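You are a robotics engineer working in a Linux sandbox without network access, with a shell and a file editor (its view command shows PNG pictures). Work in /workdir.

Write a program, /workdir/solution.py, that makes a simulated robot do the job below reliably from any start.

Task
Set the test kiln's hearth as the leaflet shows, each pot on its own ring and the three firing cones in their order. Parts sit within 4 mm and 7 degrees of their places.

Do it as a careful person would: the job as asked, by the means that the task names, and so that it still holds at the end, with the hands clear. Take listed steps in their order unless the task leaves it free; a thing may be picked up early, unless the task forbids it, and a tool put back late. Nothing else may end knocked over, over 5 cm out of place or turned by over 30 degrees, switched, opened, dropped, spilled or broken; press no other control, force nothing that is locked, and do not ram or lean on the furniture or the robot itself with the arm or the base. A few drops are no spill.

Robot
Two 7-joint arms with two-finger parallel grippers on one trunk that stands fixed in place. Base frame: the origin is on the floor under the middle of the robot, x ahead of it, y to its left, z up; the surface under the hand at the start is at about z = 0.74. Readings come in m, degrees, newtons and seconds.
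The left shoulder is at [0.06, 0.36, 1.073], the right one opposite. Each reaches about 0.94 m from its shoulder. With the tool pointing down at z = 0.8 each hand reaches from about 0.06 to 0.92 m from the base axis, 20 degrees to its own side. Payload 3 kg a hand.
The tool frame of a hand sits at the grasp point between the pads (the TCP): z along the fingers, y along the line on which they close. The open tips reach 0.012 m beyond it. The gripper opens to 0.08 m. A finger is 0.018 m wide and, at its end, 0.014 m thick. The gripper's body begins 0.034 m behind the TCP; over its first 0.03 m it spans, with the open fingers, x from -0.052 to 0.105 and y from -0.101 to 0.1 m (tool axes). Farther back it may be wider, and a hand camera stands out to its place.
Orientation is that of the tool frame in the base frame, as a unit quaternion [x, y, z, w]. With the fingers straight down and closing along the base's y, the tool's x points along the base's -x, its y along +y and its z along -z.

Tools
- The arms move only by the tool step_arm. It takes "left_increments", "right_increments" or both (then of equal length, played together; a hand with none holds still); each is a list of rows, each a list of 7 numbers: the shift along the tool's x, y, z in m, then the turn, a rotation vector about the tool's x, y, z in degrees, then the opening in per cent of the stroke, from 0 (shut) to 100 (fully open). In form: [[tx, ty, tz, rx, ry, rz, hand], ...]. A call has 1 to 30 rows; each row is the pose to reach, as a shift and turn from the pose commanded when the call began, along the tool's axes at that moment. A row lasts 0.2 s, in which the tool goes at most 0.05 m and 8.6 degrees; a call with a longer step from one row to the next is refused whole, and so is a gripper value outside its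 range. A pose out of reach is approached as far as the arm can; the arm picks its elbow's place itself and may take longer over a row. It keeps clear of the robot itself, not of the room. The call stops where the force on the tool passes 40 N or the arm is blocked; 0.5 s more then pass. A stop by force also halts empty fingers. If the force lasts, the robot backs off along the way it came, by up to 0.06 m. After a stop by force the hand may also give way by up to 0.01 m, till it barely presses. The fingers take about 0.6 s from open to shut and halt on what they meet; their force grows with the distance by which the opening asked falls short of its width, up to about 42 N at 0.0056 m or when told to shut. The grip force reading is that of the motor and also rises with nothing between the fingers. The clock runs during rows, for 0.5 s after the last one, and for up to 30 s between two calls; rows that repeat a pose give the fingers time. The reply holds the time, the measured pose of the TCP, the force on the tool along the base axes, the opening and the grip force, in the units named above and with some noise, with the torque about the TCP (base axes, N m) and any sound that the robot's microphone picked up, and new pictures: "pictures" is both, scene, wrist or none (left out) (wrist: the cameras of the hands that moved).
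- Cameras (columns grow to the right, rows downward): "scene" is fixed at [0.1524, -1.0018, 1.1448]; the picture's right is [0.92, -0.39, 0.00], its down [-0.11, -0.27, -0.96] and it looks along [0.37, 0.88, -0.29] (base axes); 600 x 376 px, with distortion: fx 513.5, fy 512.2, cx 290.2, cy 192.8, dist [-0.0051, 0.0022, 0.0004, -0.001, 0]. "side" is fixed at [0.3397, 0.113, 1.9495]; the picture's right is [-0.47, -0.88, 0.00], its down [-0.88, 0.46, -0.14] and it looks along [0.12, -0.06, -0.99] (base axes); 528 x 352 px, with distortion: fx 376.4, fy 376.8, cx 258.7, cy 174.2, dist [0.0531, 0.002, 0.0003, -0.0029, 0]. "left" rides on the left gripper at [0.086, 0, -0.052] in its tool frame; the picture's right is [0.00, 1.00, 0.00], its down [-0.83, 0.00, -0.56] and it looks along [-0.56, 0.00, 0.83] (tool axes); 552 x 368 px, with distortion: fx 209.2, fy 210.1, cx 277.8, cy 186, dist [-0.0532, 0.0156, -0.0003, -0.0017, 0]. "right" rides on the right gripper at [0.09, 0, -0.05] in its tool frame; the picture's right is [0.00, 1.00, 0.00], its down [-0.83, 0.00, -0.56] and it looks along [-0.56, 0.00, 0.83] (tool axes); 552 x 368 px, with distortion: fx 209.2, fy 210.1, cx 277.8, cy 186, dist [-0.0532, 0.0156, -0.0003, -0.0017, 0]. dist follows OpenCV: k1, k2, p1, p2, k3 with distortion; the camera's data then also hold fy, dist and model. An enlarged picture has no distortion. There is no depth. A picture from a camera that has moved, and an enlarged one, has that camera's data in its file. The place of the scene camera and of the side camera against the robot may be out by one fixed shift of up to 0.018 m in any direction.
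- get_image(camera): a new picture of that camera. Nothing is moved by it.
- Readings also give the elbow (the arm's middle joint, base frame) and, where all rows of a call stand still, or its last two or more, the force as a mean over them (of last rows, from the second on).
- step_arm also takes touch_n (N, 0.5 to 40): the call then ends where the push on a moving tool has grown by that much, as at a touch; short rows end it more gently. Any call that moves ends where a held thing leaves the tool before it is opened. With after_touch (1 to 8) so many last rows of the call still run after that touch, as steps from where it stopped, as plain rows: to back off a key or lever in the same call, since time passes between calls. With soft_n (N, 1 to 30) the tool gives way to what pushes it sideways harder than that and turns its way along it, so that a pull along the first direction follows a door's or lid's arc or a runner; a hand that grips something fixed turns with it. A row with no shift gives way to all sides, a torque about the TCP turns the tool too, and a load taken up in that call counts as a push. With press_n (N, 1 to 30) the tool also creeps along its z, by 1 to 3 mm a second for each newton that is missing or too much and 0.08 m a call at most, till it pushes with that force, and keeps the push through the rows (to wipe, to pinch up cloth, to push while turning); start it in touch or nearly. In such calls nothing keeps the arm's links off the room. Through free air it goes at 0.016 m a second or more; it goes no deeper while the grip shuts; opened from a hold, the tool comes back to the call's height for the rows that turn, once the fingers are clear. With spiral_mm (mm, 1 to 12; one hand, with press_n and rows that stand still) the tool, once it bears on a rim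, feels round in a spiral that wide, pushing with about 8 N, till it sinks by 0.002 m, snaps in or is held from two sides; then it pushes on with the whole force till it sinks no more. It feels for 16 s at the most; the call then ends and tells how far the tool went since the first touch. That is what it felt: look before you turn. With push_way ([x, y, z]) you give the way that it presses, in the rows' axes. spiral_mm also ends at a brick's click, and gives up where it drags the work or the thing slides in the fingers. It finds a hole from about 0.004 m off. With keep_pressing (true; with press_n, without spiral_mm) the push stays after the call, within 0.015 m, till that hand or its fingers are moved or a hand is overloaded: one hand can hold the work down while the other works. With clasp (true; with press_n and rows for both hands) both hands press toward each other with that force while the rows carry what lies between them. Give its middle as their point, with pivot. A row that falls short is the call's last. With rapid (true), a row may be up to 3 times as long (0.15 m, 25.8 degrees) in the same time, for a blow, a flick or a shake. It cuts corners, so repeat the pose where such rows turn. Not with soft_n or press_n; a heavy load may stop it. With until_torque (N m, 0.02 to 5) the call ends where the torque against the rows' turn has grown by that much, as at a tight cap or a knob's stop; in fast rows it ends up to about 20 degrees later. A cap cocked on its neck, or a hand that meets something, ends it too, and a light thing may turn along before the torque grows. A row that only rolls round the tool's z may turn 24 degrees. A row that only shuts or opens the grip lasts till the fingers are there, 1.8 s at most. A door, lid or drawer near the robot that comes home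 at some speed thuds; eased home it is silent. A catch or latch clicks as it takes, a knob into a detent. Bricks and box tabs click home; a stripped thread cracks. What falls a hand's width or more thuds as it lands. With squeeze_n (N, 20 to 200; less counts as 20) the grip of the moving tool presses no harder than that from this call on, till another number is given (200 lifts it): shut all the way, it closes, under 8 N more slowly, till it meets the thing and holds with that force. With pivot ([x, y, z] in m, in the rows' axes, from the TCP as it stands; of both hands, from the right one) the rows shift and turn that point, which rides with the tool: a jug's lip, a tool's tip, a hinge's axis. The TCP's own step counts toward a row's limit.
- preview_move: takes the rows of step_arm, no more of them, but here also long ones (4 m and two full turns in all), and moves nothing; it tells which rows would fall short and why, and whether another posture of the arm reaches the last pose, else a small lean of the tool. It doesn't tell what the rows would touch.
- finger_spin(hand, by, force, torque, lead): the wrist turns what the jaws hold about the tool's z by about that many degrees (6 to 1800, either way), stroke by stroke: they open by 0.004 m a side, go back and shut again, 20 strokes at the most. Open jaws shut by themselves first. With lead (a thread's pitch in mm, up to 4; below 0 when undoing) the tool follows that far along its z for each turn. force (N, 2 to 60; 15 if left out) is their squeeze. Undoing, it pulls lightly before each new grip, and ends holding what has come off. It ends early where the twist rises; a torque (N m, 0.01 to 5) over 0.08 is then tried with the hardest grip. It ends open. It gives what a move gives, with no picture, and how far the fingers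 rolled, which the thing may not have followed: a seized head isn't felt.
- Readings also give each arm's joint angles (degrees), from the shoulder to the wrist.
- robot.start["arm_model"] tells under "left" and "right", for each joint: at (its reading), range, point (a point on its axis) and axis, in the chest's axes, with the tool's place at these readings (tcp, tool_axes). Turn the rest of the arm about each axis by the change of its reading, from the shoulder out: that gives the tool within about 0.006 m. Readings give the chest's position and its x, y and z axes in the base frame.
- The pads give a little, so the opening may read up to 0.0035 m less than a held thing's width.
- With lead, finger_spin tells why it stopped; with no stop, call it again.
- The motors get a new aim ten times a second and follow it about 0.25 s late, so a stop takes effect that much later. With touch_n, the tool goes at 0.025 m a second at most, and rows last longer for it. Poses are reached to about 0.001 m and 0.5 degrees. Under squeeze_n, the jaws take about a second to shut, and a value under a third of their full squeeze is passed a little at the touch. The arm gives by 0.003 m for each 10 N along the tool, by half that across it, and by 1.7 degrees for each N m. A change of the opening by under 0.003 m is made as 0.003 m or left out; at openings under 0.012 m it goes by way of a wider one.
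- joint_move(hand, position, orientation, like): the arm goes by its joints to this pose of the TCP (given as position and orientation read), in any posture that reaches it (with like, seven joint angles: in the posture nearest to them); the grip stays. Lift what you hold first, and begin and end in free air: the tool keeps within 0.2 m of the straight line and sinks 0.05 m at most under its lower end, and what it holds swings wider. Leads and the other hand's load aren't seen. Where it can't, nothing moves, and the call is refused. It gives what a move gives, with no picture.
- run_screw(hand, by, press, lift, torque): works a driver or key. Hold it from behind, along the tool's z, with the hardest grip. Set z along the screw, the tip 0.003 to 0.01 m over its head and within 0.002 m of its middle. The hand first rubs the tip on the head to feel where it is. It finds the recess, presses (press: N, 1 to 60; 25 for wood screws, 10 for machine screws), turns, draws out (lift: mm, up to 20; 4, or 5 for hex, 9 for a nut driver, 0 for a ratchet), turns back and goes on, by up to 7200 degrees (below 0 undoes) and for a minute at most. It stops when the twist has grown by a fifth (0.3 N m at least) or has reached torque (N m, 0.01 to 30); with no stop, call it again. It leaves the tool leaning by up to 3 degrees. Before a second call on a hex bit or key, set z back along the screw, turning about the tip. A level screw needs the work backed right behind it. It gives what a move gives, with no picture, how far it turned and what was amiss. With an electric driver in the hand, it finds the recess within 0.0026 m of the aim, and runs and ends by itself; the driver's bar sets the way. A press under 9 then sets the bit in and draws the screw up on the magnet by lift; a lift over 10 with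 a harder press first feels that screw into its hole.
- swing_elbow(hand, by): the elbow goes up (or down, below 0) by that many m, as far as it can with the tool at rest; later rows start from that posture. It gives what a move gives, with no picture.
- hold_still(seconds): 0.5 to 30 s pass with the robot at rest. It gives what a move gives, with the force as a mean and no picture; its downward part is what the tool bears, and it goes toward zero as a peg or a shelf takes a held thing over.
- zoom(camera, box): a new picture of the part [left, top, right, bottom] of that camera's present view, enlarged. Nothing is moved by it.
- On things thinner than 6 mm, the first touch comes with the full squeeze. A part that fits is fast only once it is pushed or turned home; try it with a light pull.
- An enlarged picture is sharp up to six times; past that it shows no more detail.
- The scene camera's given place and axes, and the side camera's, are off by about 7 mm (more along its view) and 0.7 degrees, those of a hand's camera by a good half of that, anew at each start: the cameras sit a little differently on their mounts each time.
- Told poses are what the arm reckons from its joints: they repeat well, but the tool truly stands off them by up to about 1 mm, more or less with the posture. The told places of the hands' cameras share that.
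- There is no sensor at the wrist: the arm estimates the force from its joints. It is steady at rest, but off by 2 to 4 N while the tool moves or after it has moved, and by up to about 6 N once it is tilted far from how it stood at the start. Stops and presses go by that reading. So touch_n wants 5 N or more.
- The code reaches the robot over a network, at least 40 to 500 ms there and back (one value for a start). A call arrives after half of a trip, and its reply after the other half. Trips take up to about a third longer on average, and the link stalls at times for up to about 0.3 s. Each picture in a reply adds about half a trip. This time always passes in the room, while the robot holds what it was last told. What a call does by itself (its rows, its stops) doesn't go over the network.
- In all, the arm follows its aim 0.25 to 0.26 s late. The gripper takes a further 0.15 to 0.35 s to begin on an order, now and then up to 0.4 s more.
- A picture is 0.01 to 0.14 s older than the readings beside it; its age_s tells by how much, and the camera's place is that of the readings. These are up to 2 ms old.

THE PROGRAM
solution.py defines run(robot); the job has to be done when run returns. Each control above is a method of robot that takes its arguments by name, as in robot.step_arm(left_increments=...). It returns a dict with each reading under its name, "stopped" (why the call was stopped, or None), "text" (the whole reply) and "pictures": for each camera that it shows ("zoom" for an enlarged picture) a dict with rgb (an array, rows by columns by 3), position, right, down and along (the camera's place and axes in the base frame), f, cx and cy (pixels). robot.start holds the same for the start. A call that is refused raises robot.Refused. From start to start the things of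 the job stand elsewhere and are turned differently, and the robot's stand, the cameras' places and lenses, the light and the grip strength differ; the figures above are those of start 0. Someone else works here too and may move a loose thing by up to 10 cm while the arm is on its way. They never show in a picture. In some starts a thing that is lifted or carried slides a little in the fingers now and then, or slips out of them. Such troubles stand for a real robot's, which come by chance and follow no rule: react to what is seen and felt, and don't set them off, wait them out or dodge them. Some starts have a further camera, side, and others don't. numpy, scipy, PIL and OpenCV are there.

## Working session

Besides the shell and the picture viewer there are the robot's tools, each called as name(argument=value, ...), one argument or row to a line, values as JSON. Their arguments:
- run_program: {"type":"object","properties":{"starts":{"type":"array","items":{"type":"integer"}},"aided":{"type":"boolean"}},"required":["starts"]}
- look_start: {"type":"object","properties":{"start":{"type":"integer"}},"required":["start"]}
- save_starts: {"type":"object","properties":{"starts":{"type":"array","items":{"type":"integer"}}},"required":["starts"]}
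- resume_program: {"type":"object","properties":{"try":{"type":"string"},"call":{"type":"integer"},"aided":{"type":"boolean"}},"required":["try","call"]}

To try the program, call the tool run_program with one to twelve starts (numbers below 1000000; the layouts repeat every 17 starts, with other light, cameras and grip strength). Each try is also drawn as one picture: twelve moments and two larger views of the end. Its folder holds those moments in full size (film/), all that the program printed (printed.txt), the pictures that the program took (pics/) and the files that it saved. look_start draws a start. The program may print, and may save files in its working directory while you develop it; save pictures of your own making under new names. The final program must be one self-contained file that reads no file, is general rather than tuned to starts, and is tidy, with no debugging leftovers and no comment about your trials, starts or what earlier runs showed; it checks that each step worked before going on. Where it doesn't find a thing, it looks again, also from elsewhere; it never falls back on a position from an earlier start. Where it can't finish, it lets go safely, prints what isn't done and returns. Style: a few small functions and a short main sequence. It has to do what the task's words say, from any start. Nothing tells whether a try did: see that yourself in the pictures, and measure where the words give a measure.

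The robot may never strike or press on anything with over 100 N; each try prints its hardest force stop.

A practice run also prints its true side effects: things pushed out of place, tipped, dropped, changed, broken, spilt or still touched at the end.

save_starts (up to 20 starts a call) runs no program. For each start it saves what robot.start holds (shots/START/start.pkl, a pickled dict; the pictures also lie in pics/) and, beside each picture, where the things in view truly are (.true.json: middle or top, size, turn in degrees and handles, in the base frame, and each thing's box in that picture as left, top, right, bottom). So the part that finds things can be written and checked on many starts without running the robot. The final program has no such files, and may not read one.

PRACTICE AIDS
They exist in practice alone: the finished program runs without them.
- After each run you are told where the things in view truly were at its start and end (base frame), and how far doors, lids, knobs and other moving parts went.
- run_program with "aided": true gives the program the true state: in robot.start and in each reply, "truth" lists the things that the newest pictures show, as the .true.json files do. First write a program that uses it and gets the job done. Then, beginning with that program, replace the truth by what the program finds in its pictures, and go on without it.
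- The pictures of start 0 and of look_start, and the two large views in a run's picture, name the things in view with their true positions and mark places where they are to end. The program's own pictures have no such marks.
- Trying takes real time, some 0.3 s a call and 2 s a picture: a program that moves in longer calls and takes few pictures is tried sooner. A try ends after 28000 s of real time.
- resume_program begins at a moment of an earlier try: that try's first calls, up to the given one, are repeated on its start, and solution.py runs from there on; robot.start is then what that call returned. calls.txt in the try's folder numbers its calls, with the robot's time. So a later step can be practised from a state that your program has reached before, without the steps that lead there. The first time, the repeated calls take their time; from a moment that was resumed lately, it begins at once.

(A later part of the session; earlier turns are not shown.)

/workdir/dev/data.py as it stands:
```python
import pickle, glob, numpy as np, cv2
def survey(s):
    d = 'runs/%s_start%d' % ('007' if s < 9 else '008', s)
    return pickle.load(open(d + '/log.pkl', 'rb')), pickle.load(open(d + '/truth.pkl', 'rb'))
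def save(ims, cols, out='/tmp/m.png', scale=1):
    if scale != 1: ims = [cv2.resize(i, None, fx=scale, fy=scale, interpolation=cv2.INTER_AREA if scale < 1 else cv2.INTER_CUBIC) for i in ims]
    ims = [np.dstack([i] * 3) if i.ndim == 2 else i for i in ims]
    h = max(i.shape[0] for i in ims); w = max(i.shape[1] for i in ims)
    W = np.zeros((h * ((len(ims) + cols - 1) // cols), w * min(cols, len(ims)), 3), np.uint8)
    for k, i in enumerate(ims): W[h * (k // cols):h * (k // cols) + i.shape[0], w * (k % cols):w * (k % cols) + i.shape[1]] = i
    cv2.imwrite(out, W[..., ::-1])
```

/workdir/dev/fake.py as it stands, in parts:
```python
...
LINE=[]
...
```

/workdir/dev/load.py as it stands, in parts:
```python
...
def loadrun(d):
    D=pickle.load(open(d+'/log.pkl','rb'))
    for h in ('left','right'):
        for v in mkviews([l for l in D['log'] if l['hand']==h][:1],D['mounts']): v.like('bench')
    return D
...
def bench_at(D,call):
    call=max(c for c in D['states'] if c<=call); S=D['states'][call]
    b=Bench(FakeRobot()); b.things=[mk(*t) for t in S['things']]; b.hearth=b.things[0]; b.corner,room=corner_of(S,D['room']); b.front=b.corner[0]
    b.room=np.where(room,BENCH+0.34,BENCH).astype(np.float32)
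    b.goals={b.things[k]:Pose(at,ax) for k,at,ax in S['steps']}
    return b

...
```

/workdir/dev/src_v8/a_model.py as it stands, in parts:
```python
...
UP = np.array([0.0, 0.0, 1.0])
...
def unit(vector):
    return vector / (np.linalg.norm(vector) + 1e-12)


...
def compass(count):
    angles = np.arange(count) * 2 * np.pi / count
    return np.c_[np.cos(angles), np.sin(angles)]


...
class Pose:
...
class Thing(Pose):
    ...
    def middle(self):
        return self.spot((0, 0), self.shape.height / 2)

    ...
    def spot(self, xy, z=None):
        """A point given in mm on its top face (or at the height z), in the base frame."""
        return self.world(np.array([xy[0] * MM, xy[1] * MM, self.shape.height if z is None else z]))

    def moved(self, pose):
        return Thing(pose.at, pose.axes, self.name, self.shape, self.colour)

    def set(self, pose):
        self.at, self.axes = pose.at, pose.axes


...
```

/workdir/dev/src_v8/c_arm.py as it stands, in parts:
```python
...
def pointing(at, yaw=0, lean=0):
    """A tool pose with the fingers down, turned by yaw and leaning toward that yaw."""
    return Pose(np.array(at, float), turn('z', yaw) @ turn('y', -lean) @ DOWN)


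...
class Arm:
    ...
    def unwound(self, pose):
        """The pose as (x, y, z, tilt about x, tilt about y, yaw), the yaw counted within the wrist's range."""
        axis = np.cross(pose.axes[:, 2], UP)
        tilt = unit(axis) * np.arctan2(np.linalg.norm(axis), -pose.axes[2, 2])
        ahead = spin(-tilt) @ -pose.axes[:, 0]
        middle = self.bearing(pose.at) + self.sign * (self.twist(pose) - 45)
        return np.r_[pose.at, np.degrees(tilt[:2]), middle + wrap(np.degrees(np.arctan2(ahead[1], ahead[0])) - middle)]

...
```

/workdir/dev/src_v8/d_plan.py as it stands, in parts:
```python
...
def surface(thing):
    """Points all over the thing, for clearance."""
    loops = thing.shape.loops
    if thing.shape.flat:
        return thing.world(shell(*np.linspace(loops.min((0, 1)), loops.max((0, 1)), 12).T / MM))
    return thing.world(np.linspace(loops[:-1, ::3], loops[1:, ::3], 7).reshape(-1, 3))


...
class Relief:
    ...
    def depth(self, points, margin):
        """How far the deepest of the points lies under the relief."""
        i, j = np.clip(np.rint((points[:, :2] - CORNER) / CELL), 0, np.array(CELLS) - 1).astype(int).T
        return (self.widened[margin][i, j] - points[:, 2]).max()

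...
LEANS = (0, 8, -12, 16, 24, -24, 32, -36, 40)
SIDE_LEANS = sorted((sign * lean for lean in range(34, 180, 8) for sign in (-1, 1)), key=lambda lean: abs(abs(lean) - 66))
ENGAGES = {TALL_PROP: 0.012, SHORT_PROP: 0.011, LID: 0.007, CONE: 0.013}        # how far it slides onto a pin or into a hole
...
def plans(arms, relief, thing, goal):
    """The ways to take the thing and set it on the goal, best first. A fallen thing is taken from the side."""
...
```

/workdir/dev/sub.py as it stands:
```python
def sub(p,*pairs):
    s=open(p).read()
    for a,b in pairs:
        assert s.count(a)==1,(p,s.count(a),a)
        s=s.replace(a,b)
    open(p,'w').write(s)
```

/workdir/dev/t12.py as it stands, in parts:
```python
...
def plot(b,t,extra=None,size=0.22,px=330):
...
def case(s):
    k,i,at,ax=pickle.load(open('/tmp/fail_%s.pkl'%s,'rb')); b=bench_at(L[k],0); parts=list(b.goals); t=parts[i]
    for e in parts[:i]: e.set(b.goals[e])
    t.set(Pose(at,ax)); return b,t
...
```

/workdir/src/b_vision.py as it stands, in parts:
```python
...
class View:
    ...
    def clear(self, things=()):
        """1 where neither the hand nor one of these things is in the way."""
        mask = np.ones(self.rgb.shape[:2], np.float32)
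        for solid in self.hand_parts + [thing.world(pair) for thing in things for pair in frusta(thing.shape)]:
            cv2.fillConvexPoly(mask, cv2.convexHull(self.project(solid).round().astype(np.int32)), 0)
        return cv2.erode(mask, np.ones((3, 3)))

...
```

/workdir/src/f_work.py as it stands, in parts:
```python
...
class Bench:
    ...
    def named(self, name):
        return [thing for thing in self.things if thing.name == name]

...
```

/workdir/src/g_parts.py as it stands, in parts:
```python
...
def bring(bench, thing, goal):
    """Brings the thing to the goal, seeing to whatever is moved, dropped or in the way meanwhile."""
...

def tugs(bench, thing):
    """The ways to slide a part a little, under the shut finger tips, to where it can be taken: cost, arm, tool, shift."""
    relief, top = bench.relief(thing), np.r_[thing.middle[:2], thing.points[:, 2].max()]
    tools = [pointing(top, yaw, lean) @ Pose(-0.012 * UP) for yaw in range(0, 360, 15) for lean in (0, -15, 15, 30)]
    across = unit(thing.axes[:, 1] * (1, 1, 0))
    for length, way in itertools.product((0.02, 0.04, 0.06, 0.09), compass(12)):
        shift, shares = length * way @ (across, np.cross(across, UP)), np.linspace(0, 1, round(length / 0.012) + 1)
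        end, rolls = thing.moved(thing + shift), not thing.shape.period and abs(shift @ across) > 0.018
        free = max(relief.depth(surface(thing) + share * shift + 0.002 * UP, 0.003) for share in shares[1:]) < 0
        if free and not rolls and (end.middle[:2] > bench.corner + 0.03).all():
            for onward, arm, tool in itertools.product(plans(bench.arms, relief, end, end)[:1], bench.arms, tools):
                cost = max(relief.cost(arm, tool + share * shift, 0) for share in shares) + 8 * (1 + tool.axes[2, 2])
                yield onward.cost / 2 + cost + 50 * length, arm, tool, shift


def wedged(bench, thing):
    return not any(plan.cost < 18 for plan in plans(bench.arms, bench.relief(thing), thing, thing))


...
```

```bash
cd /workdir; cat /tmp/t28.py; echo ------; cat dev/t11.py; echo ------; cat dev/t12.py; echo -----; cat dev/t18.py; echo ----; cat dev/rec.py; ls /tmp/fail_*; ls dev/t3*.py; head -30 dev/t33.py
```

```text
import sys; sys.path.insert(0,'/workdir/dev')
from load import *
D=loadrun('/workdir/runs/046_start7023'); b=bench_at(D,160); t,=b.named('blue bottle'); t.set(Pose(*pickle.load(open('/tmp/bb.pkl','rb'))))
rel=b.relief(t); arm=b.arms[1]; top=np.r_[t.middle[:2],t.points[:,2].max()]
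for lean in (15,20,25,30,35,40):
    T=[(round(rel.cost(arm,pointing(top,yaw,lean)@Pose(-0.012*UP),0),1),yaw) for yaw in range(0,360,5)]
    print(lean,[x for x in T if x[0]<np.inf])
    T=[(round(rel.cost(arm,pointing(top,yaw,-lean)@Pose(-0.012*UP),0),1),yaw) for yaw in range(0,360,5)]
    print(-lean,[x for x in T if x[0]<np.inf])
print({tuple((1000*w[3][:2]).round()) for w in tugs(b,t)})
for dx,dy in ((-.02,0),(-.04,0),(-.06,0),(-.02,-.02),(0,-.04),(-.02,-.04),(0,-.06)):
    e=t.moved(t+(dx,dy,0)); P=plans(b.arms,rel,e,e); print(dx,dy,[(round(p.cost,1),p.grip.tips,arm.unwound(e@p.pick)[3:].round()) for p in P[:2]])
------
from fake import *
seed=int(sys.argv[1]); rng=np.random.default_rng(seed); L=pickle.load(open('/workdir/dev/L.pkl','rb'))
for n in range(int(sys.argv[2])):
    k=rng.choice(list(L)); b=bench_at(L[k],0); parts=list(b.goals)
    i=rng.choice([0,1,2,0,1,2,3,4,5,3,4,5,7,8,9,10,11,12]); t=parts[i]
    for e in parts[:i]: e.set(b.goals[e])
    if not plans(b.arms,b.relief(t),t,b.goals[t]): continue
    at=t.at.copy()
    for _ in range(50):
        a=rng.uniform(0,360); R=turn('z',a); d=-R[:,0]*rng.uniform(0.02,0.07)+R[:,1]*rng.normal(0,0.015)
        t.set(Pose(at+d,R)@t.shape.tilted({CUP:76,JAR:83}.get(t.shape,90)))
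        if not collides(b,t): break
    else: continue
    LINE.clear(); t0=time.time(); m=t.middle.copy(); P=Pose(t.at,t.axes)
    try: bring(b,t,b.goals[t]); res='ok'
    except Trouble as e: res='FAIL'; pickle.dump((k,i,P.at,P.axes),open('/tmp/fail_%d_%d.pkl'%(seed,n),'wb'))
    print(seed,n,'L%d'%k,t.name,np.round(m[:2],2),res,LINE,round(time.time()-t0),flush=True)
------
from fake import *
L=pickle.load(open('/workdir/dev/L.pkl','rb'))
def plot(b,t,extra=None,size=0.22,px=330):
    im=np.full((px,px,3),200,np.uint8); c=t.middle[:2]
    f=lambda P:(px/2-(P[:,:2]-c)[:,::-1]*px/2/size).round().astype(np.int32)
    g=c+(px/2-np.dstack(np.indices((px,px))))*size/(px/2)
    ij=np.clip(np.rint((g-CORNER)/CELL),0,np.array(CELLS)-1).astype(int)
    im[b.room[ij[...,0],ij[...,1]]>0.9]=(90,90,90); im[g[...,0]<b.corner[0]]=(255,255,255)
    for o in sorted(b.things,key=lambda o:o.points[:,2].max()):
        h=cv2.convexHull(f(o.points))
        if o.shelf: cv2.polylines(im,[h],True,(255,0,0),1)
        else: cv2.fillConvexPoly(im,h,(0,0,255) if o is t else (120,160,190) if o.shape.flat else (60,120,60)); cv2.polylines(im,[h],True,(0,0,0),1)
    if extra is not None:
        for p in f(extra): cv2.circle(im,tuple(p),1,(255,0,255),-1)
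    return im
def case(s):
    k,i,at,ax=pickle.load(open('/tmp/fail_%s.pkl'%s,'rb')); b=bench_at(L[k],0); parts=list(b.goals); t=parts[i]
    for e in parts[:i]: e.set(b.goals[e])
    t.set(Pose(at,ax)); return b,t
if __name__=='__main__':
    ims=[]
    for s in sys.argv[1:]:
        b,t=case(s); im=plot(b,t); cv2.putText(im,s+' '+t.name,(4,14),0,0.45,(0,0,0),1); cv2.rectangle(im,(0,0),(329,329),(0,0,0)); ims.append(im)
    while len(ims)%5: ims.append(ims[0]*0)
    cv2.imwrite('/tmp/m.png',np.vstack([np.hstack(ims[i:i+5]) for i in range(0,len(ims),5)]))
-----
from fake import *
L={k:small(d) for k,d in layouts().items()}
for k in map(int,sys.argv[1:]):
    b=bench_at(L[k],0); parts=list(b.goals); LINE.clear(); t0=time.time()
    middle, top = (k for k, thing in enumerate(parts) if thing.shelf)
    try:
        for level in (parts[:middle], parts[middle:top], parts[top:]): set_level(b,level)
        res='ok'
    except Trouble as e: res='FAIL %s'%e
    print('L%d'%k,res,LINE,round(time.time()-t0),flush=True)
----


# ---- dev instrumentation
import pickle, time, traceback, os
LOG = []; TRUTH = {}; OUT = open('trace.txt', 'w'); CALLS = [0]; JOINTS = open('joints.txt', 'w')
def note(*a):
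    print(CALLS[0], *a, file=OUT, flush=True)
def r1(x): return np.round(np.array(x) * 1000, 1).tolist()
class Spy:
    def __init__(s, r): s.r = r; s.start = r.start; s.Refused = r.Refused
    def __getattr__(s, n):
        def f(**kw):
            CALLS[0] += 1
            out = getattr(s.r, n)(**kw)
            if out.get('truth'): TRUTH['now'] = out['truth']
            if n == 'preview_move' and 'short' in out['text']: note('   preview:', out['text'][:200])
            if n == 'step_arm':
                h = 'left' if 'left_increments' in kw else 'right'
                if out['stopped']: note('   STOP', out['stopped'][:90], out[h + '_position'], out[h + '_force'], out[h + '_opening'])
                snd = {k: v for k, v in out.items() if 'sound' in k or 'hear' in k}
                if snd: note('   SOUND', snd)
                print(CALLS[0], h, out[h + '_position'], [round(a) for a in out[h + '_joint angles']], out[h + '_elbow'], out[h + '_force'], out[h + '_opening'], file=JOINTS, flush=True)
                TRUTH['elbow'] = max(TRUTH.get('elbow', 0), out['left_elbow'][1])
            return out
        return f
def true_of(thing):
    key = {'three-ring shelf': 'three', 'top shelf': 'top kiln', 'tall prop': 'tall', 'short prop': 'short', 'jar': 'brown', 'lid': 'salt jar lid', 'cone holder': 'cone plaque'}.get(thing.name, thing.name.split()[0])
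    c = [t for t in TRUTH.get('now', []) if t['name'].startswith(key) and thing.name.split()[-1].replace('holder', 'plaque') in t['name']]
    return min(c, key=lambda t: np.linalg.norm(t['centre'] - thing.middle)) if c else None
_look = Arm.look
def _logged(self, at=None, radius=None):
    v = _look(self, at, radius)
    LOG.append(dict(call=CALLS[0], hand=self.side, pose=(self.pose.at, self.pose.axes), opening=self.opening, pic=v.picture, truth=TRUTH.get('now')))
    return v
Arm.look = _logged
_fit = fit
def fit(thing, views, play=None, known=(), frame=None):
    before = thing.moved(thing); share = _fit(thing, views, play, known, frame)
    if len(views) == 1 and LOG and views[0].picture is LOG[-1]['pic'] and 'dist' not in views[0].picture and thing.name != 'hearth':
        LOG[-1].setdefault('fits', []).append(dict(name=thing.name, before=(before.at, before.axes), after=(thing.at, thing.axes), play=play, share=share, frame=frame and (frame.at, frame.axes), known=[(t.name, t.at, t.axes) for t in known]))
        t = true_of(thing)
        note('  fit', thing.name, 'held' if play and play[2] else '', 'share %.2f' % share, 'moved', r1(thing.at - before.at), 'tilt %.1f' % np.degrees(np.arccos(min(1, thing.axes[2, 2]))), 'dyaw %.1f' % wrap(thing.yaw - before.yaw), 'z %.4f' % thing.at[2],
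             ('err', r1(thing.middle - t['centre']), t['tilt'], round(wrap(thing.yaw - t['yaw'], 90)) if thing.shape.period else '') if t else '')
    return share
_move = Arm.go
def _moved(self, *stops, **kw):
    _move(self, *stops, **kw); st = self.reading['stopped']
    e = self.pose.at - stops[-1].at; a = np.degrees(Rotation.from_matrix(self.pose.axes.T @ stops[-1].axes).magnitude())
    if not st and (np.linalg.norm(e) > 0.0045 or a > 1.5): note('   OFF', self.side, r1(e), round(a, 1), 'at', np.round(stops[-1].at, 3), 'stretch %.3f' % self.stretch(stops[-1]), self.reading[self.side + '_joint angles'])
Arm.go = _moved
_grip = Arm.set_grip
def _gripped(self, opening, **kw):
    _grip(self, opening, **kw)
    if opening == 0: note('  shut', self.opening, self.reading[self.side + '_finger_force'], self.reading[self.side + '_force'])
Arm.set_grip = _gripped
_settle = Arm.settle
def _settled(self, pose, within):
    c = CALLS[0]; _settle(self, pose, within); note('  settle', CALLS[0] - c, r1(self.pose.at - pose.at))
Arm.settle = _settled
def _wrap(name, text, after=None):
    f = getattr(Bench, name, None) or globals()[name]
    def g(self, *a, **k):
        note(name, text(self, *a))
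        try: r = f(self, *a, **k)
        except Trouble as e:
            note('  !!', type(e).__name__, e); raise
        if after: note('  ->', name, after(self, r, *a))
        return r
    if hasattr(Bench, name): setattr(Bench, name, g)
    else: globals()[name] = g
def _state(b):
    return dict(things=[(t.name, t.at, t.axes) for t in b.things], mounts={a.side: a.lens.mount.copy() for a in b.arms}, steps=[(b.things.index(t), g.at, g.axes) for t, g in b.goals.items()], corner=b.corner)
STATES = {}
def _start(b, t, g, *a):
    STATES[CALLS[0]] = _state(b); return '%s %s -> %s' % (t.name, np.round(t.at, 3), r1(g.at - b.hearth.at))
def _found(b, r, t):
    tr = true_of(t); return '%s middle %s tilt %.0f' % (t.name, np.round(t.middle, 3), np.degrees(np.arccos(min(1, t.axes[2, 2])))) + (' err %s tilt %s' % (r1(t.middle - tr['centre']), tr['tilt']) if tr else '')
_wrap('bring', _start)
_wrap('take', lambda b, p, t: '%s cost %.1f tips %d pick %s place %s' % (p.arm.side, p.cost, 1000 * p.grip.tips, np.round(p.arm.unwound(t @ p.pick)[3:]), np.round(np.degrees(np.arctan2(-p.place.axes[1, 0], -p.place.axes[0, 0])))))
_wrap('take_shelf', lambda b, p, t, *a: '%s cost %.1f hold %s %s' % (p.arm.side, p.cost, r1(p.hold.at), np.round(p.hold.axes[:, 2], 2)))
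_wrap('look_for', lambda b, t: t.name, _found); _wrap('free_spots', lambda b, t, *a: t.name, lambda b, r, *a: '%s tilt %.0f' % (np.round(r[0].at, 3), np.degrees(np.arccos(min(1, r[0].axes[2, 2]))))); _wrap('inspect', lambda b, p: ''); _wrap('clear_around', lambda b, t: t.name); _wrap('tug', lambda b, t: '%s %s' % (t.name, np.round(t.middle, 3)), lambda b, r, t: r)
_init = Bench.__init__
def _inited(self, robot):
    _init(self, robot); TRUTH['bench'] = self
Bench.__init__ = _inited
_run = run
def run(robot):
    t0 = time.time()
    try: _run(Spy(robot))
    except Exception: print(traceback.format_exc()[-900:])
    b = TRUTH['bench']
    note('end', 'elbow y', TRUTH.get('elbow'), 'hearth', b.hearth.at, 'cpu', round(time.process_time()), 'real', round(time.time() - t0))
    pickle.dump(dict(log=LOG, mounts={a.side: a.lens.mount for a in b.arms}, hearth=(b.hearth.at, b.hearth.axes), states=STATES, room=np.asarray(b.room) > 0.9), open('log.pkl', 'wb'))
/tmp/fail_1_14.pkl
/tmp/fail_1_23.pkl
/tmp/fail_2_0.pkl
/tmp/fail_2_13.pkl
/tmp/fail_2_14.pkl
/tmp/fail_2_20.pkl
/tmp/fail_2_23.pkl
/tmp/fail_2_36.pkl
/tmp/fail_2_39.pkl
dev/t3.py
dev/t30.py
dev/t31.py
dev/t32.py
dev/t33.py
# old and new fit against the truth, on logged single pictures
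from load import *
import load
SRC=open('/workdir/dev/src_v8/b_vision.py').read(); FIT=SRC[SRC.index('def fit('):SRC.index('def hides')]
exec(FIT.replace('def fit(','def fit_old('),vars(load)); exec(FIT.replace('def fit(','def fit_new(').replace('(1, 0.3, 0.1, 0, 0, 0)','(1, 0.5, 0.25, 0.1, 0, 0, 0)'),vars(load))
def true_of(truth,name,middle):
    key = {'three-ring shelf': 'three', 'top shelf': 'top kiln', 'tall prop': 'tall', 'short prop': 'short', 'jar': 'brown', 'lid': 'salt jar lid', 'cone holder': 'cone plaque'}.get(name, name.split()[0])
    c = [t for t in truth or [] if t['name'].startswith(key) and name.split()[-1].replace('holder', 'plaque') in t['name']]
    return min(c, key=lambda t: np.linalg.norm(t['centre'] - middle)) if c else None
R=[]
for d in sorted(sum((glob.glob('/workdir/runs/'+p+'*') for p in sys.argv[2:]),[])):
    try: D=loadrun(d)
    except Exception: continue
    for l in D['log']:
        for f in l.get('fits',[]):
            V=mkviews([l],D['mounts']); known=[mk(*k) for k in f['known']]; F=f['frame'] and Pose(*f['frame']); held=bool(f['play'] and tuple(f['play'][:5])==(6,2,8,2,8))
            row=[d.split('/')[-1],l['call'],f['name'],held]; tr=true_of(l['truth'],f['name'],mk(f['name'],*f['before']).middle)
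            for fn,drop in ((load.fit_old,0),(load.fit_new,0),(load.fit_new,0.003))[:2+held]:
                t=mk(f['name'],*f['before']); t.set(t+-drop*UP); s=fn(t,V,f['play'],known,F); row.append((s,t.at,tr and 1000*(t.middle-tr['centre'])))
            R.append(row)
pickle.dump(R,open(sys.argv[1],'wb'))
```

```bash
cd /workdir; cp -r src dev/src_v9; cat dev/fake.py; cat dev/sub.py; cat dev/load.py | head -60
```

```text
# offline planning: the robot is replaced by book-keeping
from load import *
import load, time
LINE=[]
def tilt_of(p): return np.degrees(np.arccos(np.clip(p.axes[2,2],-1,1)))
def fake_transfer(b,t,g):
    P=plans(b.arms,b.relief(t),t,g)
    if not P: raise NoWay(t)
    p=P[0]; end=g@p.place@p.pick.inverse(); aside=g is not b.goals[t]
    if aside or p.cost>9: LINE.append('%s%s c%.0f'%(t.name+'*'*bool(p.grip.roll),' ->%.0f (%.2f %.2f)'%(tilt_of(g),*g.at[:2]) if aside else '',p.cost))
    t.set(end)
    if 1<tilt_of(g)<80: t.set(Pose(np.r_[t.middle[:2],BENCH]))
    elif tilt_of(g)>80: t.set(Pose(t.middle*(1,1,0)+BENCH*UP,turn('z',np.degrees(np.arctan2(-t.axes[1,2],-t.axes[0,2]))))@t.shape.tilted(180 if tilt_of(g)>170 else {CUP:76,LID:135}.get(t.shape,90)))
    return True
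def fake_shelf(b,t,g):
    P=shelf_plans(b.arm_for(t),b.room,b.others(t),t,g)
    if not P: raise NoWay(t)
    t.set(g); return True
def fake_tug(b,t):
    if not (t.fallen or t.shape is HOLDER) or not wedged(b,t): return False
    W=sorted((w for w in tugs(b,t) if w[0]<np.inf),key=lambda w:w[0])
    if not W: return False
    LINE.append('tug %s c%.0f %s'%(t.name,W[0][0],np.round(1000*W[0][3][:2]))); t.set(t+W[0][3]); return True
load.tug=fake_tug
load.transfer=fake_transfer; load.lay_shelf=fake_shelf
Bench.park=lambda s:None; Bench.inspect=lambda s,p:None
def layouts():
    out={}
    for d in sorted(glob.glob('/workdir/runs/02[1-4]_start*')+glob.glob('/workdir/runs/033_start*')): out[int(d.split('start')[1])%17]=d
    return out
def small(d):
    D=pickle.load(open(d+'/log.pkl','rb')); S=D['states'][min(D['states'])]; S['corner'],room=corner_of(S,D['room']); tall=room.astype(np.uint8)
    if int(d.split('/')[-1][:3])<=33:
        cores = (cv2.distanceTransform(tall, cv2.DIST_L2, 5) * CELL > 0.14) * (1 - tall[0])
        tall = cv2.dilate(tall, disc(0.005)) | cv2.dilate(cores, np.ones((int(0.09 / CELL), int(0.4 / CELL))))
    return dict(states={0:S},room=tall>0)
def collides(b,t,margin=0.003):
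    P=surface(t); P=P[P[:,2]<BENCH+0.034]; H=Relief(b.room,[o for o in b.others(t) if not o.shelf]).widened[margin]
    i,j=np.clip(np.rint((P[:,:2]-CORNER)/CELL),0,np.array(CELLS)-1).astype(int).T
    return (H[i,j]>BENCH+0.001).any() or P[:,0].min()<b.corner[0] or (tilt_of(t)<5 and b.relief(t).depth(surface(t)+0.001*UP,margin)>0)
def sub(p,*pairs):
    s=open(p).read()
    for a,b in pairs:
        assert s.count(a)==1,(p,s.count(a),a)
        s=s.replace(a,b)
    open(p,'w').write(s)
import sys, glob, pickle
sys.path.insert(0, '/workdir/dev')
from data import *
for _f in sorted(glob.glob('/workdir/src/[a-y]_*.py')):
    exec(compile(open(_f).read(), _f, 'exec'), globals())
np.set_printoptions(suppress=True, precision=4, linewidth=170)
def box_(x0,x1,y0,y1,z0,z1): return np.array(list(itertools.product((x0,x1),(y0,y1),(z0,z1))))*MM
def hand_solids(w):
    h=w/2/MM; out=[]
    for s in (1,-1):
        out.append(np.r_[box_(-12,12,s*(h-3),s*(h+16),-8,15),box_(-14,14,s*h,s*(h+29),-36,-30)])
    out.append(box_(-36,36,-104,104,-40,-31))
    return out
def views_of(L,mounts,tag=None,w=0.08):
    return [View(l['pic'],mounts[l['hand']],[l['pose'][0]+s@l['pose'][1].T for s in hand_solids(l.get('opening',w))]) for l in L if tag is None or l['tag']==tag]
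def draw(view,things,mask=False,scale=1):
    im=view.picture['rgb'].copy()
    if mask: im=(im*(0.6+0.4*view.clear()[...,None])).astype(np.uint8)
    if scale!=1: im=cv2.resize(im,None,fx=scale,fy=scale,interpolation=cv2.INTER_CUBIC)
    for t in things:
        p,n,_=features(t,view)
        for u in (view.project(t.world(p))+0.5)*scale-0.5:
            if abs(u).max()<5000: cv2.circle(im,(int(u[0]*16),int(u[1]*16)),10,(0,255,255),-1,cv2.LINE_AA,4)
    return im[::-1,::-1]
class FakeArm:
    def __init__(s, side): s.side=side; s.mount=np.zeros(9)
def latest(s, lo=13):
    return sorted(d for d in glob.glob('/workdir/runs/*_start%d'%s) if int(d.split('/')[-1][:3])>=lo)[-1]
def loadrun(d):
    D=pickle.load(open(d+'/log.pkl','rb'))
    for h in ('left','right'):
        for v in mkviews([l for l in D['log'] if l['hand']==h][:1],D['mounts']): v.like('bench')
    return D
def mkviews(L,M):
    if 'lens' not in M:
        M['lens']={h:Lens(M[h]) for h in ('left','right')}
    return [View(l['pic'],M['lens'][l['hand']],[l['pose'][0]+s@l['pose'][1].T for s in hand_outline(l['opening'])]) for l in L]
def from_truth(T):
    out=[]
    for o in T:
        n=o['name']
        sh,col=(TALL_PROP,'tan') if 'tall' in n else (SHORT_PROP,'brown') if 'short' in n else (BOTTLE,n.split()[0]) if 'bottle' in n else (CUP,n.split()[0]) if 'cup' in n else (MIDDLE_SHELF,'white') if 'three' in n else (TOP_SHELF,'white') if 'top' in n else (LID,'brown') if 'lid' in n else (JAR,'brown')
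        out.append(Thing(np.array([*o['centre'][:2],o['foot_top_z'][0]]),turn('z',o['yaw']+(90 if 'shelf' in n else 0)),n,sh,col))
    return out
KINDS={'hearth':(HEARTH,'brick'),'three-ring shelf':(MIDDLE_SHELF,'white'),'top shelf':(TOP_SHELF,'white'),'short prop':(SHORT_PROP,'brown'),'tall prop':(TALL_PROP,'tan'),'jar':(JAR,'brown'),'lid':(LID,'brown'),'rack':(RACK,'tan'),'holder':(HOLDER,'brick')}
def world_of(s):
    out=[]
    for n,at,ax in pickle.load(open('/workdir/dev/worlds/world%d.pkl'%s,'rb')):
        sh,c=KINDS.get(n) or ({'cup':CUP,'bottle':BOTTLE}[n.split()[1]],n.split()[0])
        out.append(Thing(at,ax,n,sh,c))
    return out
def kind(n):
    if n=='cone holder': return HOLDER,'brick'
    if n=='stand': return STAND,''
    return KINDS.get(n) or ({'cup':CUP,'bottle':BOTTLE,'cone':CONE}[n.split()[1]],n.split()[0])
def mk(n,at,ax): return Thing(np.array(at),np.array(ax),n,*kind(n))
def showcalls(D,calls,out='/tmp/m.png',cols=3,which='after',scale=1,over=True):
    ims=[]
    for l in D['log']:
        if l['call'] in calls:
```

```bash
cd /workdir; grep -l "tug" runs/0[3-4]*/trace.txt | while read f; do echo $f; grep -h -A1 "^[0-9]* tug\|-> tug" $f | grep -v "^--" | cut -c1-150 | head -8; done | head -120
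```

```text
runs/030_start106/trace.txt
2 tug cone holder [0.434 0.08  0.749]
7   fit cone holder  share 1.00 moved [-0.6, 0.5, 0.0] tilt 0.0 dyaw 0.1 z 0.7400 
21   -> tug True
24 tug cone holder [0.416 0.081 0.749]
29   fit cone holder  share 0.99 moved [-0.4, -0.1, 0.0] tilt 0.0 dyaw -0.0 z 0.7400 
43   -> tug True
46 tug cone holder [0.417 0.1   0.749]
51   fit cone holder  share 1.00 moved [-0.4, 0.0, 0.0] tilt 0.0 dyaw -0.1 z 0.7400 
runs/033_start108/trace.txt
47 tug cone holder [0.656 0.071 0.749]
52   fit cone holder  share 0.27 moved [-6.8, 1.9, 0.0] tilt 0.0 dyaw 2.8 z 0.7400 
66 tug cone holder [0.611 0.098 0.749]
66   -> tug False
66 clear_around cone holder
runs/033_start205/trace.txt
361 tug yellow cup [ 0.521 -0.102  0.765]
361   -> tug False
361 clear_around yellow cup
runs/033_start210/trace.txt
66 tug cone holder [0.656 0.07  0.749]
71   fit cone holder  share 1.00 moved [0.1, 0.2, 0.0] tilt 0.0 dyaw -0.1 z 0.7400 
85   -> tug True
88 free_spots cone holder
89 tug cone holder [0.655 0.05  0.749]
89   -> tug False
89 clear_around cone holder
107 tug cone holder [0.655 0.05  0.749]
runs/035_start210/trace.txt
48 tug cone holder [0.656 0.07  0.749]
53   fit cone holder  share 1.00 moved [0.1, 0.5, 0.0] tilt 0.0 dyaw -0.2 z 0.7400 
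67   -> tug True
70 free_spots cone holder
runs/036_start312/trace.txt
67 tug cone holder [0.656 0.069 0.749]
72   fit cone holder  share 1.00 moved [-0.1, 0.2, 0.0] tilt 0.0 dyaw -0.1 z 0.7400 
86   -> tug True
89 tug cone holder [0.621 0.056 0.749]
89   -> tug False
89 clear_around cone holder
runs/043_start500/trace.txt
75 tug cone holder [0.742 0.432 0.749]
80   fit cone holder  share 1.00 moved [-0.0, 0.3, 0.0] tilt 180.0 dyaw 0.1 z 0.7580 
94   -> tug True
96 free_spots cone holder
runs/043_start502/trace.txt
220 tug lid [ 0.535 -0.539  0.762]
220   -> tug False
220 clear_around lid
runs/043_start503/trace.txt
74 tug cone holder [0.463 0.468 0.749]
74   -> tug False
74 clear_around cone holder
95 tug cone holder [0.463 0.468 0.749]
95   -> tug False
95 clear_around cone holder
161 tug lid [ 0.757 -0.311  0.753]
161   -> tug False
runs/044_start502/trace.txt
73 tug pink cone [ 0.621 -0.453  0.745]
79   fit pink cone  share 1.00 moved [0.2, 0.2, 0.0] tilt 90.0 dyaw -1.3 z 0.7446 
96   -> tug True
98 free_spots pink cone
379 tug lid [ 0.627 -0.541  0.753]
384   fit lid  share 0.84 moved [-0.2, 0.1, 0.0] tilt 135.6 dyaw -0.8 z 0.7621 ('err', [-0.5, -0.6, -0.2], 136, '')
388 tug lid [ 0.627 -0.541  0.753]
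393   fit lid  share 0.24 moved [-0.7, -3.9, 0.0] tilt 135.6 dyaw -5.8 z 0.7621 ('err', [-14.2, -3.3, -0.2], 180, '')
runs/044_start504/trace.txt
75 tug pink cone [ 0.772 -0.434  0.745]
80   fit pink cone  share 0.95 moved [0.7, 0.0, 0.0] tilt 90.0 dyaw 2.0 z 0.7446 
94   -> tug True
96 free_spots pink cone
553 tug lid [ 0.748 -0.483  0.759]
553   -> tug False
553 clear_around lid
576 tug pink cone [ 0.775 -0.453  0.745]
runs/044_start505/trace.txt
440 tug yellow cone [ 0.646 -0.512  0.745]
445   fit yellow cone  share 0.90 moved [-0.6, 0.4, 0.0] tilt 90.0 dyaw -0.3 z 0.7446 
458   -> tug True
460 free_spots yellow cone
775 tug lid [ 0.639 -0.539  0.753]
780   fit lid  share 0.61 moved [-0.6, 0.4, 0.0] tilt 135.2 dyaw -0.4 z 0.7622 ('err', [-1.6, 0.3, 0.0], 136, '')
792 tug lid [ 0.639 -0.539  0.752]
797   fit lid  share 0.59 moved [-0.6, 0.7, 0.0] tilt 135.6 dyaw -0.3 z 0.7616 ('err', [-1.3, 0.8, -0.7], 136, '')
runs/044_start506/trace.txt
74 tug pink cone [0.623 0.316 0.745]
79   fit pink cone  share 1.00 moved [0.3, 0.2, 0.0] tilt 90.0 dyaw -1.8 z 0.7446 
83 tug pink cone [0.624 0.315 0.745]
88   fit pink cone  share 1.00 moved [0.0, -0.7, 0.0] tilt 90.0 dyaw -0.1 z 0.7446 
92 tug pink cone [0.624 0.314 0.745]
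97   fit pink cone  share 0.95 moved [2.1, -0.2, 0.0] tilt 90.0 dyaw -0.3 z 0.7446 
103 tug pink cone [0.626 0.314 0.745]
108   fit pink cone  share 0.95 moved [1.6, 0.1, 0.0] tilt 90.0 dyaw -0.1 z 0.7446 
runs/045_start601/trace.txt
47 tug cone holder [0.656 0.07  0.749]
52   fit cone holder  share 1.00 moved [0.2, 0.2, 0.0] tilt 0.0 dyaw -0.1 z 0.7400 
66   -> tug True
69 tug cone holder [0.621 0.057 0.749]
69   -> tug False
69 clear_around cone holder
230 tug green bottle [ 0.834 -0.38   0.775]
235   fit green bottle  share 0.97 moved [0.5, 0.6, 0.0] tilt 63.1 dyaw 0.2 z 0.7580 
runs/046_start7018/trace.txt
259 tug blue bottle [ 0.634 -0.221  0.759]
264   fit blue bottle  share 0.86 moved [0.8, -0.2, 0.0] tilt 90.0 dyaw -0.5 z 0.7587 
277   -> tug True
279 free_spots blue bottle
runs/046_start7023/trace.txt
185 tug blue bottle [ 0.889 -0.153  0.759]
185   -> tug False
185 clear_around blue bottle
```

```bash
cd /workdir; python3 - <<'E'
import sys; sys.path.insert(0,'dev')
from sub import sub
s=open('src/g_parts.py').read()
a=s.index('def tugs('); b=s.index('def wedged(')
new='''def fingertips_on(bench, relief, thing):
    """The ways to press the shut finger tips on the top of a part, best first: cost, arm, tool."""
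    skin, found = surface(thing), []
    for share, lean, yaw, arm in itertools.product((0.5, 0.15, 0.75)[:1 + 2 * thing.fallen], TUG_LEANS, range(0, 360, 10), bench.arms):
        mark = thing.spot((0, 0), share * thing.shape.height)[:2]
        top = skin[np.linalg.norm(skin[:, :2] - mark, axis=1) < 0.012, 2].max(initial=0)
        tool = pointing((*mark, skin[:, 2].max()), yaw, lean) @ Pose(-0.012 * UP)
        if (share == 0.5 or top > skin[:, 2].max() - 0.003) and (cost := relief.cost(arm, tool, 0)) < np.inf:
            found.append((cost, 8 * (1 + tool.axes[2, 2]) + 10 * abs(share - 0.5), arm, tool))
    return [way[1:] for way in sorted(found, key=lambda way: way[0] + way[1])]


def tugs(bench, thing):
    """The ways to slide a part a little, under the shut finger tips, to where it can be taken: cost, arm, tool, shift."""
    relief, low = bench.relief(thing), bench.relief(thing, *(other for other in bench.things if other.shelf))
    across, skin, touches = unit(thing.axes[:, 1] * (1, 1, 0)), surface(thing) + 0.002 * UP, fingertips_on(bench, relief, thing)[:60]
    for length, way in itertools.product((0.02, 0.04, 0.06, 0.09), compass(12)):
        shift, shares = length * way @ (across, np.cross(across, UP)), np.linspace(0, 1, round(length / 0.012) + 1)
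        end, rolls = thing.moved(thing + shift), not thing.shape.period and abs(shift @ across) > 0.018
        free = max(relief.depth(skin + shift, 0.003), *(low.depth(skin + share * shift, 0.003) for share in shares[1:])) < 0
        if touches and free and not rolls and (end.middle[:2] > bench.corner + 0.03).all():
            for onward, (awkward, arm, tool) in itertools.product(plans(bench.arms, relief, end, end)[:1], touches):
                cost = awkward + max(relief.cost(arm, tool + share * shift, 0) for share in shares)
                yield onward.cost / 2 + cost + 50 * length, arm, tool, shift


'''
open('src/g_parts.py','w').write(s[:a]+new+s[b:])
sub('src/d_plan.py',("SIDE_LEANS =","TUG_LEANS = (0, 12, -12, 22, -22, 32)\nSIDE_LEANS ="))
E
cat > dev/t34.py <<'E'
from t12 import *
def go(name,b,t):
    LINE.clear(); t0=time.time()
    try: bring(b,t,b.goals[t]); res='ok'
    except Trouble as e: res='FAIL'
    print(name,t.name,res,LINE,round(time.time()-t0),flush=True)
for s in sys.argv[1:]:
    if s=='7023':
        D=loadrun('/workdir/runs/046_start7023'); b=bench_at(D,160); t,=b.named('blue bottle'); t.set(Pose(*pickle.load(open('/tmp/bb.pkl','rb'))))
    else: b,t=case(s)
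    go(s,b,t)
E
cd dev; export OMP_NUM_THREADS=1; (python3 t34.py 7023 1_14 1_23 2_0 2_13 > /tmp/o1 2>&1 &  python3 t34.py 2_14 2_20 2_23 2_36 2_39 > /tmp/o2 2>&1; wait); cat /tmp/o1 /tmp/o2
```

```text
7023 blue bottle FAIL [] 3
1_14 green bottle FAIL ['lid ->0 (0.81 -0.52) c2'] 2
1_23 green bottle FAIL ['lid ->0 (0.79 -0.56) c2'] 2
2_0 tall prop FAIL [] 1
2_13 tall prop FAIL [] 3
2_14 tall prop FAIL ['tall prop ->0 (0.80 0.24) c2'] 7
2_20 tall prop FAIL ['cone holder ->0 (0.39 0.50) c4'] 4
2_23 blue bottle FAIL [] 0
2_36 blue bottle ok ['tug blue bottle c13 [-38. -13.]', 'blue bottle ->0 (0.84 -0.45) c10'] 9
2_39 tall prop FAIL ['tall prop ->0 (0.56 0.25) c0', 'short prop ->0 (0.42 0.09) c0'] 5
```

```bash
cd /workdir/dev; cat > t35.py <<'E'
from t12 import *
def get(s):
    if s=='7023':
        D=loadrun('/workdir/runs/046_start7023'); b=bench_at(D,160); t,=b.named('blue bottle'); t.set(Pose(*pickle.load(open('/tmp/bb.pkl','rb')))); return b,t
    return case(s)
if __name__=='__main__':
  ims=[]
  for s in sys.argv[1:]:
    b,t=get(s); relief=b.relief(t); low=b.relief(t,*(o for o in b.things if o.shelf))
    T=fingertips_on(b,relief,t); print(s,t.name,np.round(t.middle,3),'wedged',wedged(b,t),'touches',len(T),[(round(w[0],1),w[1].side[0],w[1].unwound(w[2])[3:].round().tolist()) for w in T[:3]])
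    across, skin = unit(t.axes[:, 1] * (1, 1, 0)), surface(t) + 0.002 * UP; out=[]
    for length, way in itertools.product((0.02, 0.04, 0.06, 0.09), compass(12)):
        shift, shares = length * way @ (across, np.cross(across, UP)), np.linspace(0, 1, round(length / 0.012) + 1)
        end, rolls = t.moved(t + shift), not t.shape.period and abs(shift @ across) > 0.018
        free = max(relief.depth(skin + shift, 0.003), *(low.depth(skin + share * shift, 0.003) for share in shares[1:])) < 0
        if free and not rolls:
            P=plans(b.arms,relief,end,end); c=min([w[0]+max(relief.cost(w[1],w[2]+sh*shift,0) for sh in shares) for w in T[:60]],default=np.inf)
            out.append(((1000*shift[:2]).round().astype(int).tolist(), round(float(P[0].cost)) if P else None, round(float(c),1)))
    print('   ',out)
    im=plot(b,t); cv2.putText(im,s+' '+t.name,(4,14),0,0.45,(0,0,0),1); cv2.rectangle(im,(0,0),(329,329),(0,0,0)); ims.append(im)
  while len(ims)%5: ims.append(ims[0]*0)
  cv2.imwrite('/tmp/m.png',np.vstack([np.hstack(ims[i:i+5]) for i in range(0,len(ims),5)]))
E
OMP_NUM_THREADS=1 python3 t35.py 7023 1_14 1_23 2_0 2_13 2_14 2_20 2_23 2_39
```

```text
7023 blue bottle [ 0.889 -0.153  0.759] wedged True touches 3 [(np.float64(1.2), 'r', [21.0, -25.0, 40.0]), (np.float64(0.6), 'r', [11.0, -19.0, 30.0]), (np.float64(0.6), 'r', [14.0, -17.0, 40.0])]
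    [([-9, -18], None, 6.3), ([-17, -11], None, 5.6), ([-20, -1], None, 5.5), ([-18, 9], None, 5.5), ([-11, 17], None, 5.5), ([-1, 20], None, 5.7), ([9, 18], None, 5.9), ([17, 11], None, 6.5), ([20, 1], None, inf), ([18, -9], None, inf), ([11, -17], None, inf), ([1, -20], None, inf), ([-18, -36], None, inf), ([-33, -22], 20, inf), ([-40, -3], 20, inf), ([-36, 18], None, inf), ([-22, 33], None, 5.9), ([-3, 40], None, 6.2), ([18, 36], None, inf), ([33, 22], None, inf), ([40, 3], None, inf), ([36, -18], None, inf), ([22, -33], None, inf), ([3, -40], None, inf), ([-26, -54], 20, inf), ([-50, -33], 13, inf), ([-60, -4], 13, inf), ([-54, 26], 19, inf), ([-33, 50], None, 5.9), ([-4, 60], None, inf), ([26, 54], None, inf), ([50, 33], None, inf), ([60, 4], None, inf), ([54, -26], None, inf), ([33, -50], None, inf), ([4, -60], None, inf), ([-40, -81], 12, inf), ([-75, -50], 8, inf), ([-90, -6], 8, inf), ([-81, 40], 11, inf), ([-50, 75], 21, inf), ([-6, 90], None, inf), ([40, 81], None, inf), ([75, 50], None, inf), ([90, 6], None, inf), ([81, -40], None, inf)]
1_14 green bottle [ 0.857 -0.354  0.759] wedged True touches 0 []
    [([28, -53], None, inf), ([76, -48], None, inf), ([42, -80], 12, inf)]
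1_23 green bottle [ 0.876 -0.369  0.759] wedged True touches 0 []
    [([13, -16], None, inf), ([3, -20], None, inf), ([-7, -19], None, inf), ([-16, -13], None, inf), ([37, -15], None, inf), ([25, -31], None, inf), ([6, -40], 13, inf), ([38, -47], 21, inf), ([9, -59], 9, inf), ([14, -89], 9, inf)]
2_0 tall prop [0.688 0.13  0.755] wedged True touches 1 [(np.float64(4.7), 'r', [6.0, -32.0, 10.0])]
    [([-20, 4], None, 11.2)]
2_13 tall prop [0.789 0.042 0.755] wedged True touches 44 [(np.float64(0.2), 'l', [-4.0, -11.0, -20.0]), (np.float64(0.2), 'l', [-2.0, -12.0, -10.0]), (np.float64(0.2), 'l', [0.0, -12.0, 0.0])]
    [([-19, 5], None, 1.6), ([-15, 14], None, 1.6), ([-6, 19], None, 1.6), ([5, 19], None, 1.6), ([14, 15], None, 1.9), ([19, -5], None, 4.6), ([15, -14], None, 2.9), ([6, -19], None, 2.2), ([-5, -19], None, 1.6), ([-14, -15], None, 1.6), ([-11, 38], None, 1.6), ([11, -38], None, 3.7), ([-17, 57], None, 1.7), ([17, -57], None, 4.5), ([26, -86], None, 4.5)]
2_14 tall prop [0.801 0.093 0.755] wedged True touches 3 [(np.float64(0.2), 'l', [4.0, -11.0, 20.0]), (np.float64(3.7), 'l', [4.0, -11.0, 20.0]), (np.float64(2.7), 'l', [0.0, -12.0, 0.0])]
    [([-19, 5], None, 2.7), ([-15, 14], None, 2.7), ([-6, 19], None, 2.7), ([5, 19], None, inf), ([14, 15], None, inf), ([19, -5], None, inf), ([15, -14], None, inf), ([6, -19], None, 5.4), ([-5, -19], None, 2.7), ([-14, -15], None, 2.7), ([-12, 38], None, 2.7), ([12, -38], None, 6.2), ([-17, 57], None, 2.7), ([17, -57], None, inf), ([26, -86], None, inf)]
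2_20 tall prop [0.46  0.011 0.755] wedged True touches 622 [(np.float64(0.6), 'l', [0.0, 22.0, -0.0]), (np.float64(0.6), 'r', [0.0, 22.0, -0.0]), (np.float64(0.2), 'r', [-10.0, 6.0, 60.0])]
    [([-1, 20], None, 1.8), ([-2, 40], None, 1.8), ([-3, 60], None, 1.8), ([-4, 90], None, 1.8)]
2_23 blue bottle [ 0.54  -0.146  0.759] wedged True touches 0 []
    [([-40, -1], 6, inf), ([-51, -32], 7, inf), ([-60, -2], 7, inf), ([-53, 28], 6, inf), ([-42, -79], 6, inf), ([-76, -48], 5, inf)]
2_39 tall prop [0.576 0.094 0.755] wedged True touches 191 [(np.float64(0.0), 'l', [0.0, -0.0, -120.0]), (np.float64(0.0), 'r', [0.0, -0.0, 60.0]), (np.float64(0.2), 'r', [-11.0, 4.0, 70.0])]
    [([-19, 8], None, 0.3)]
```

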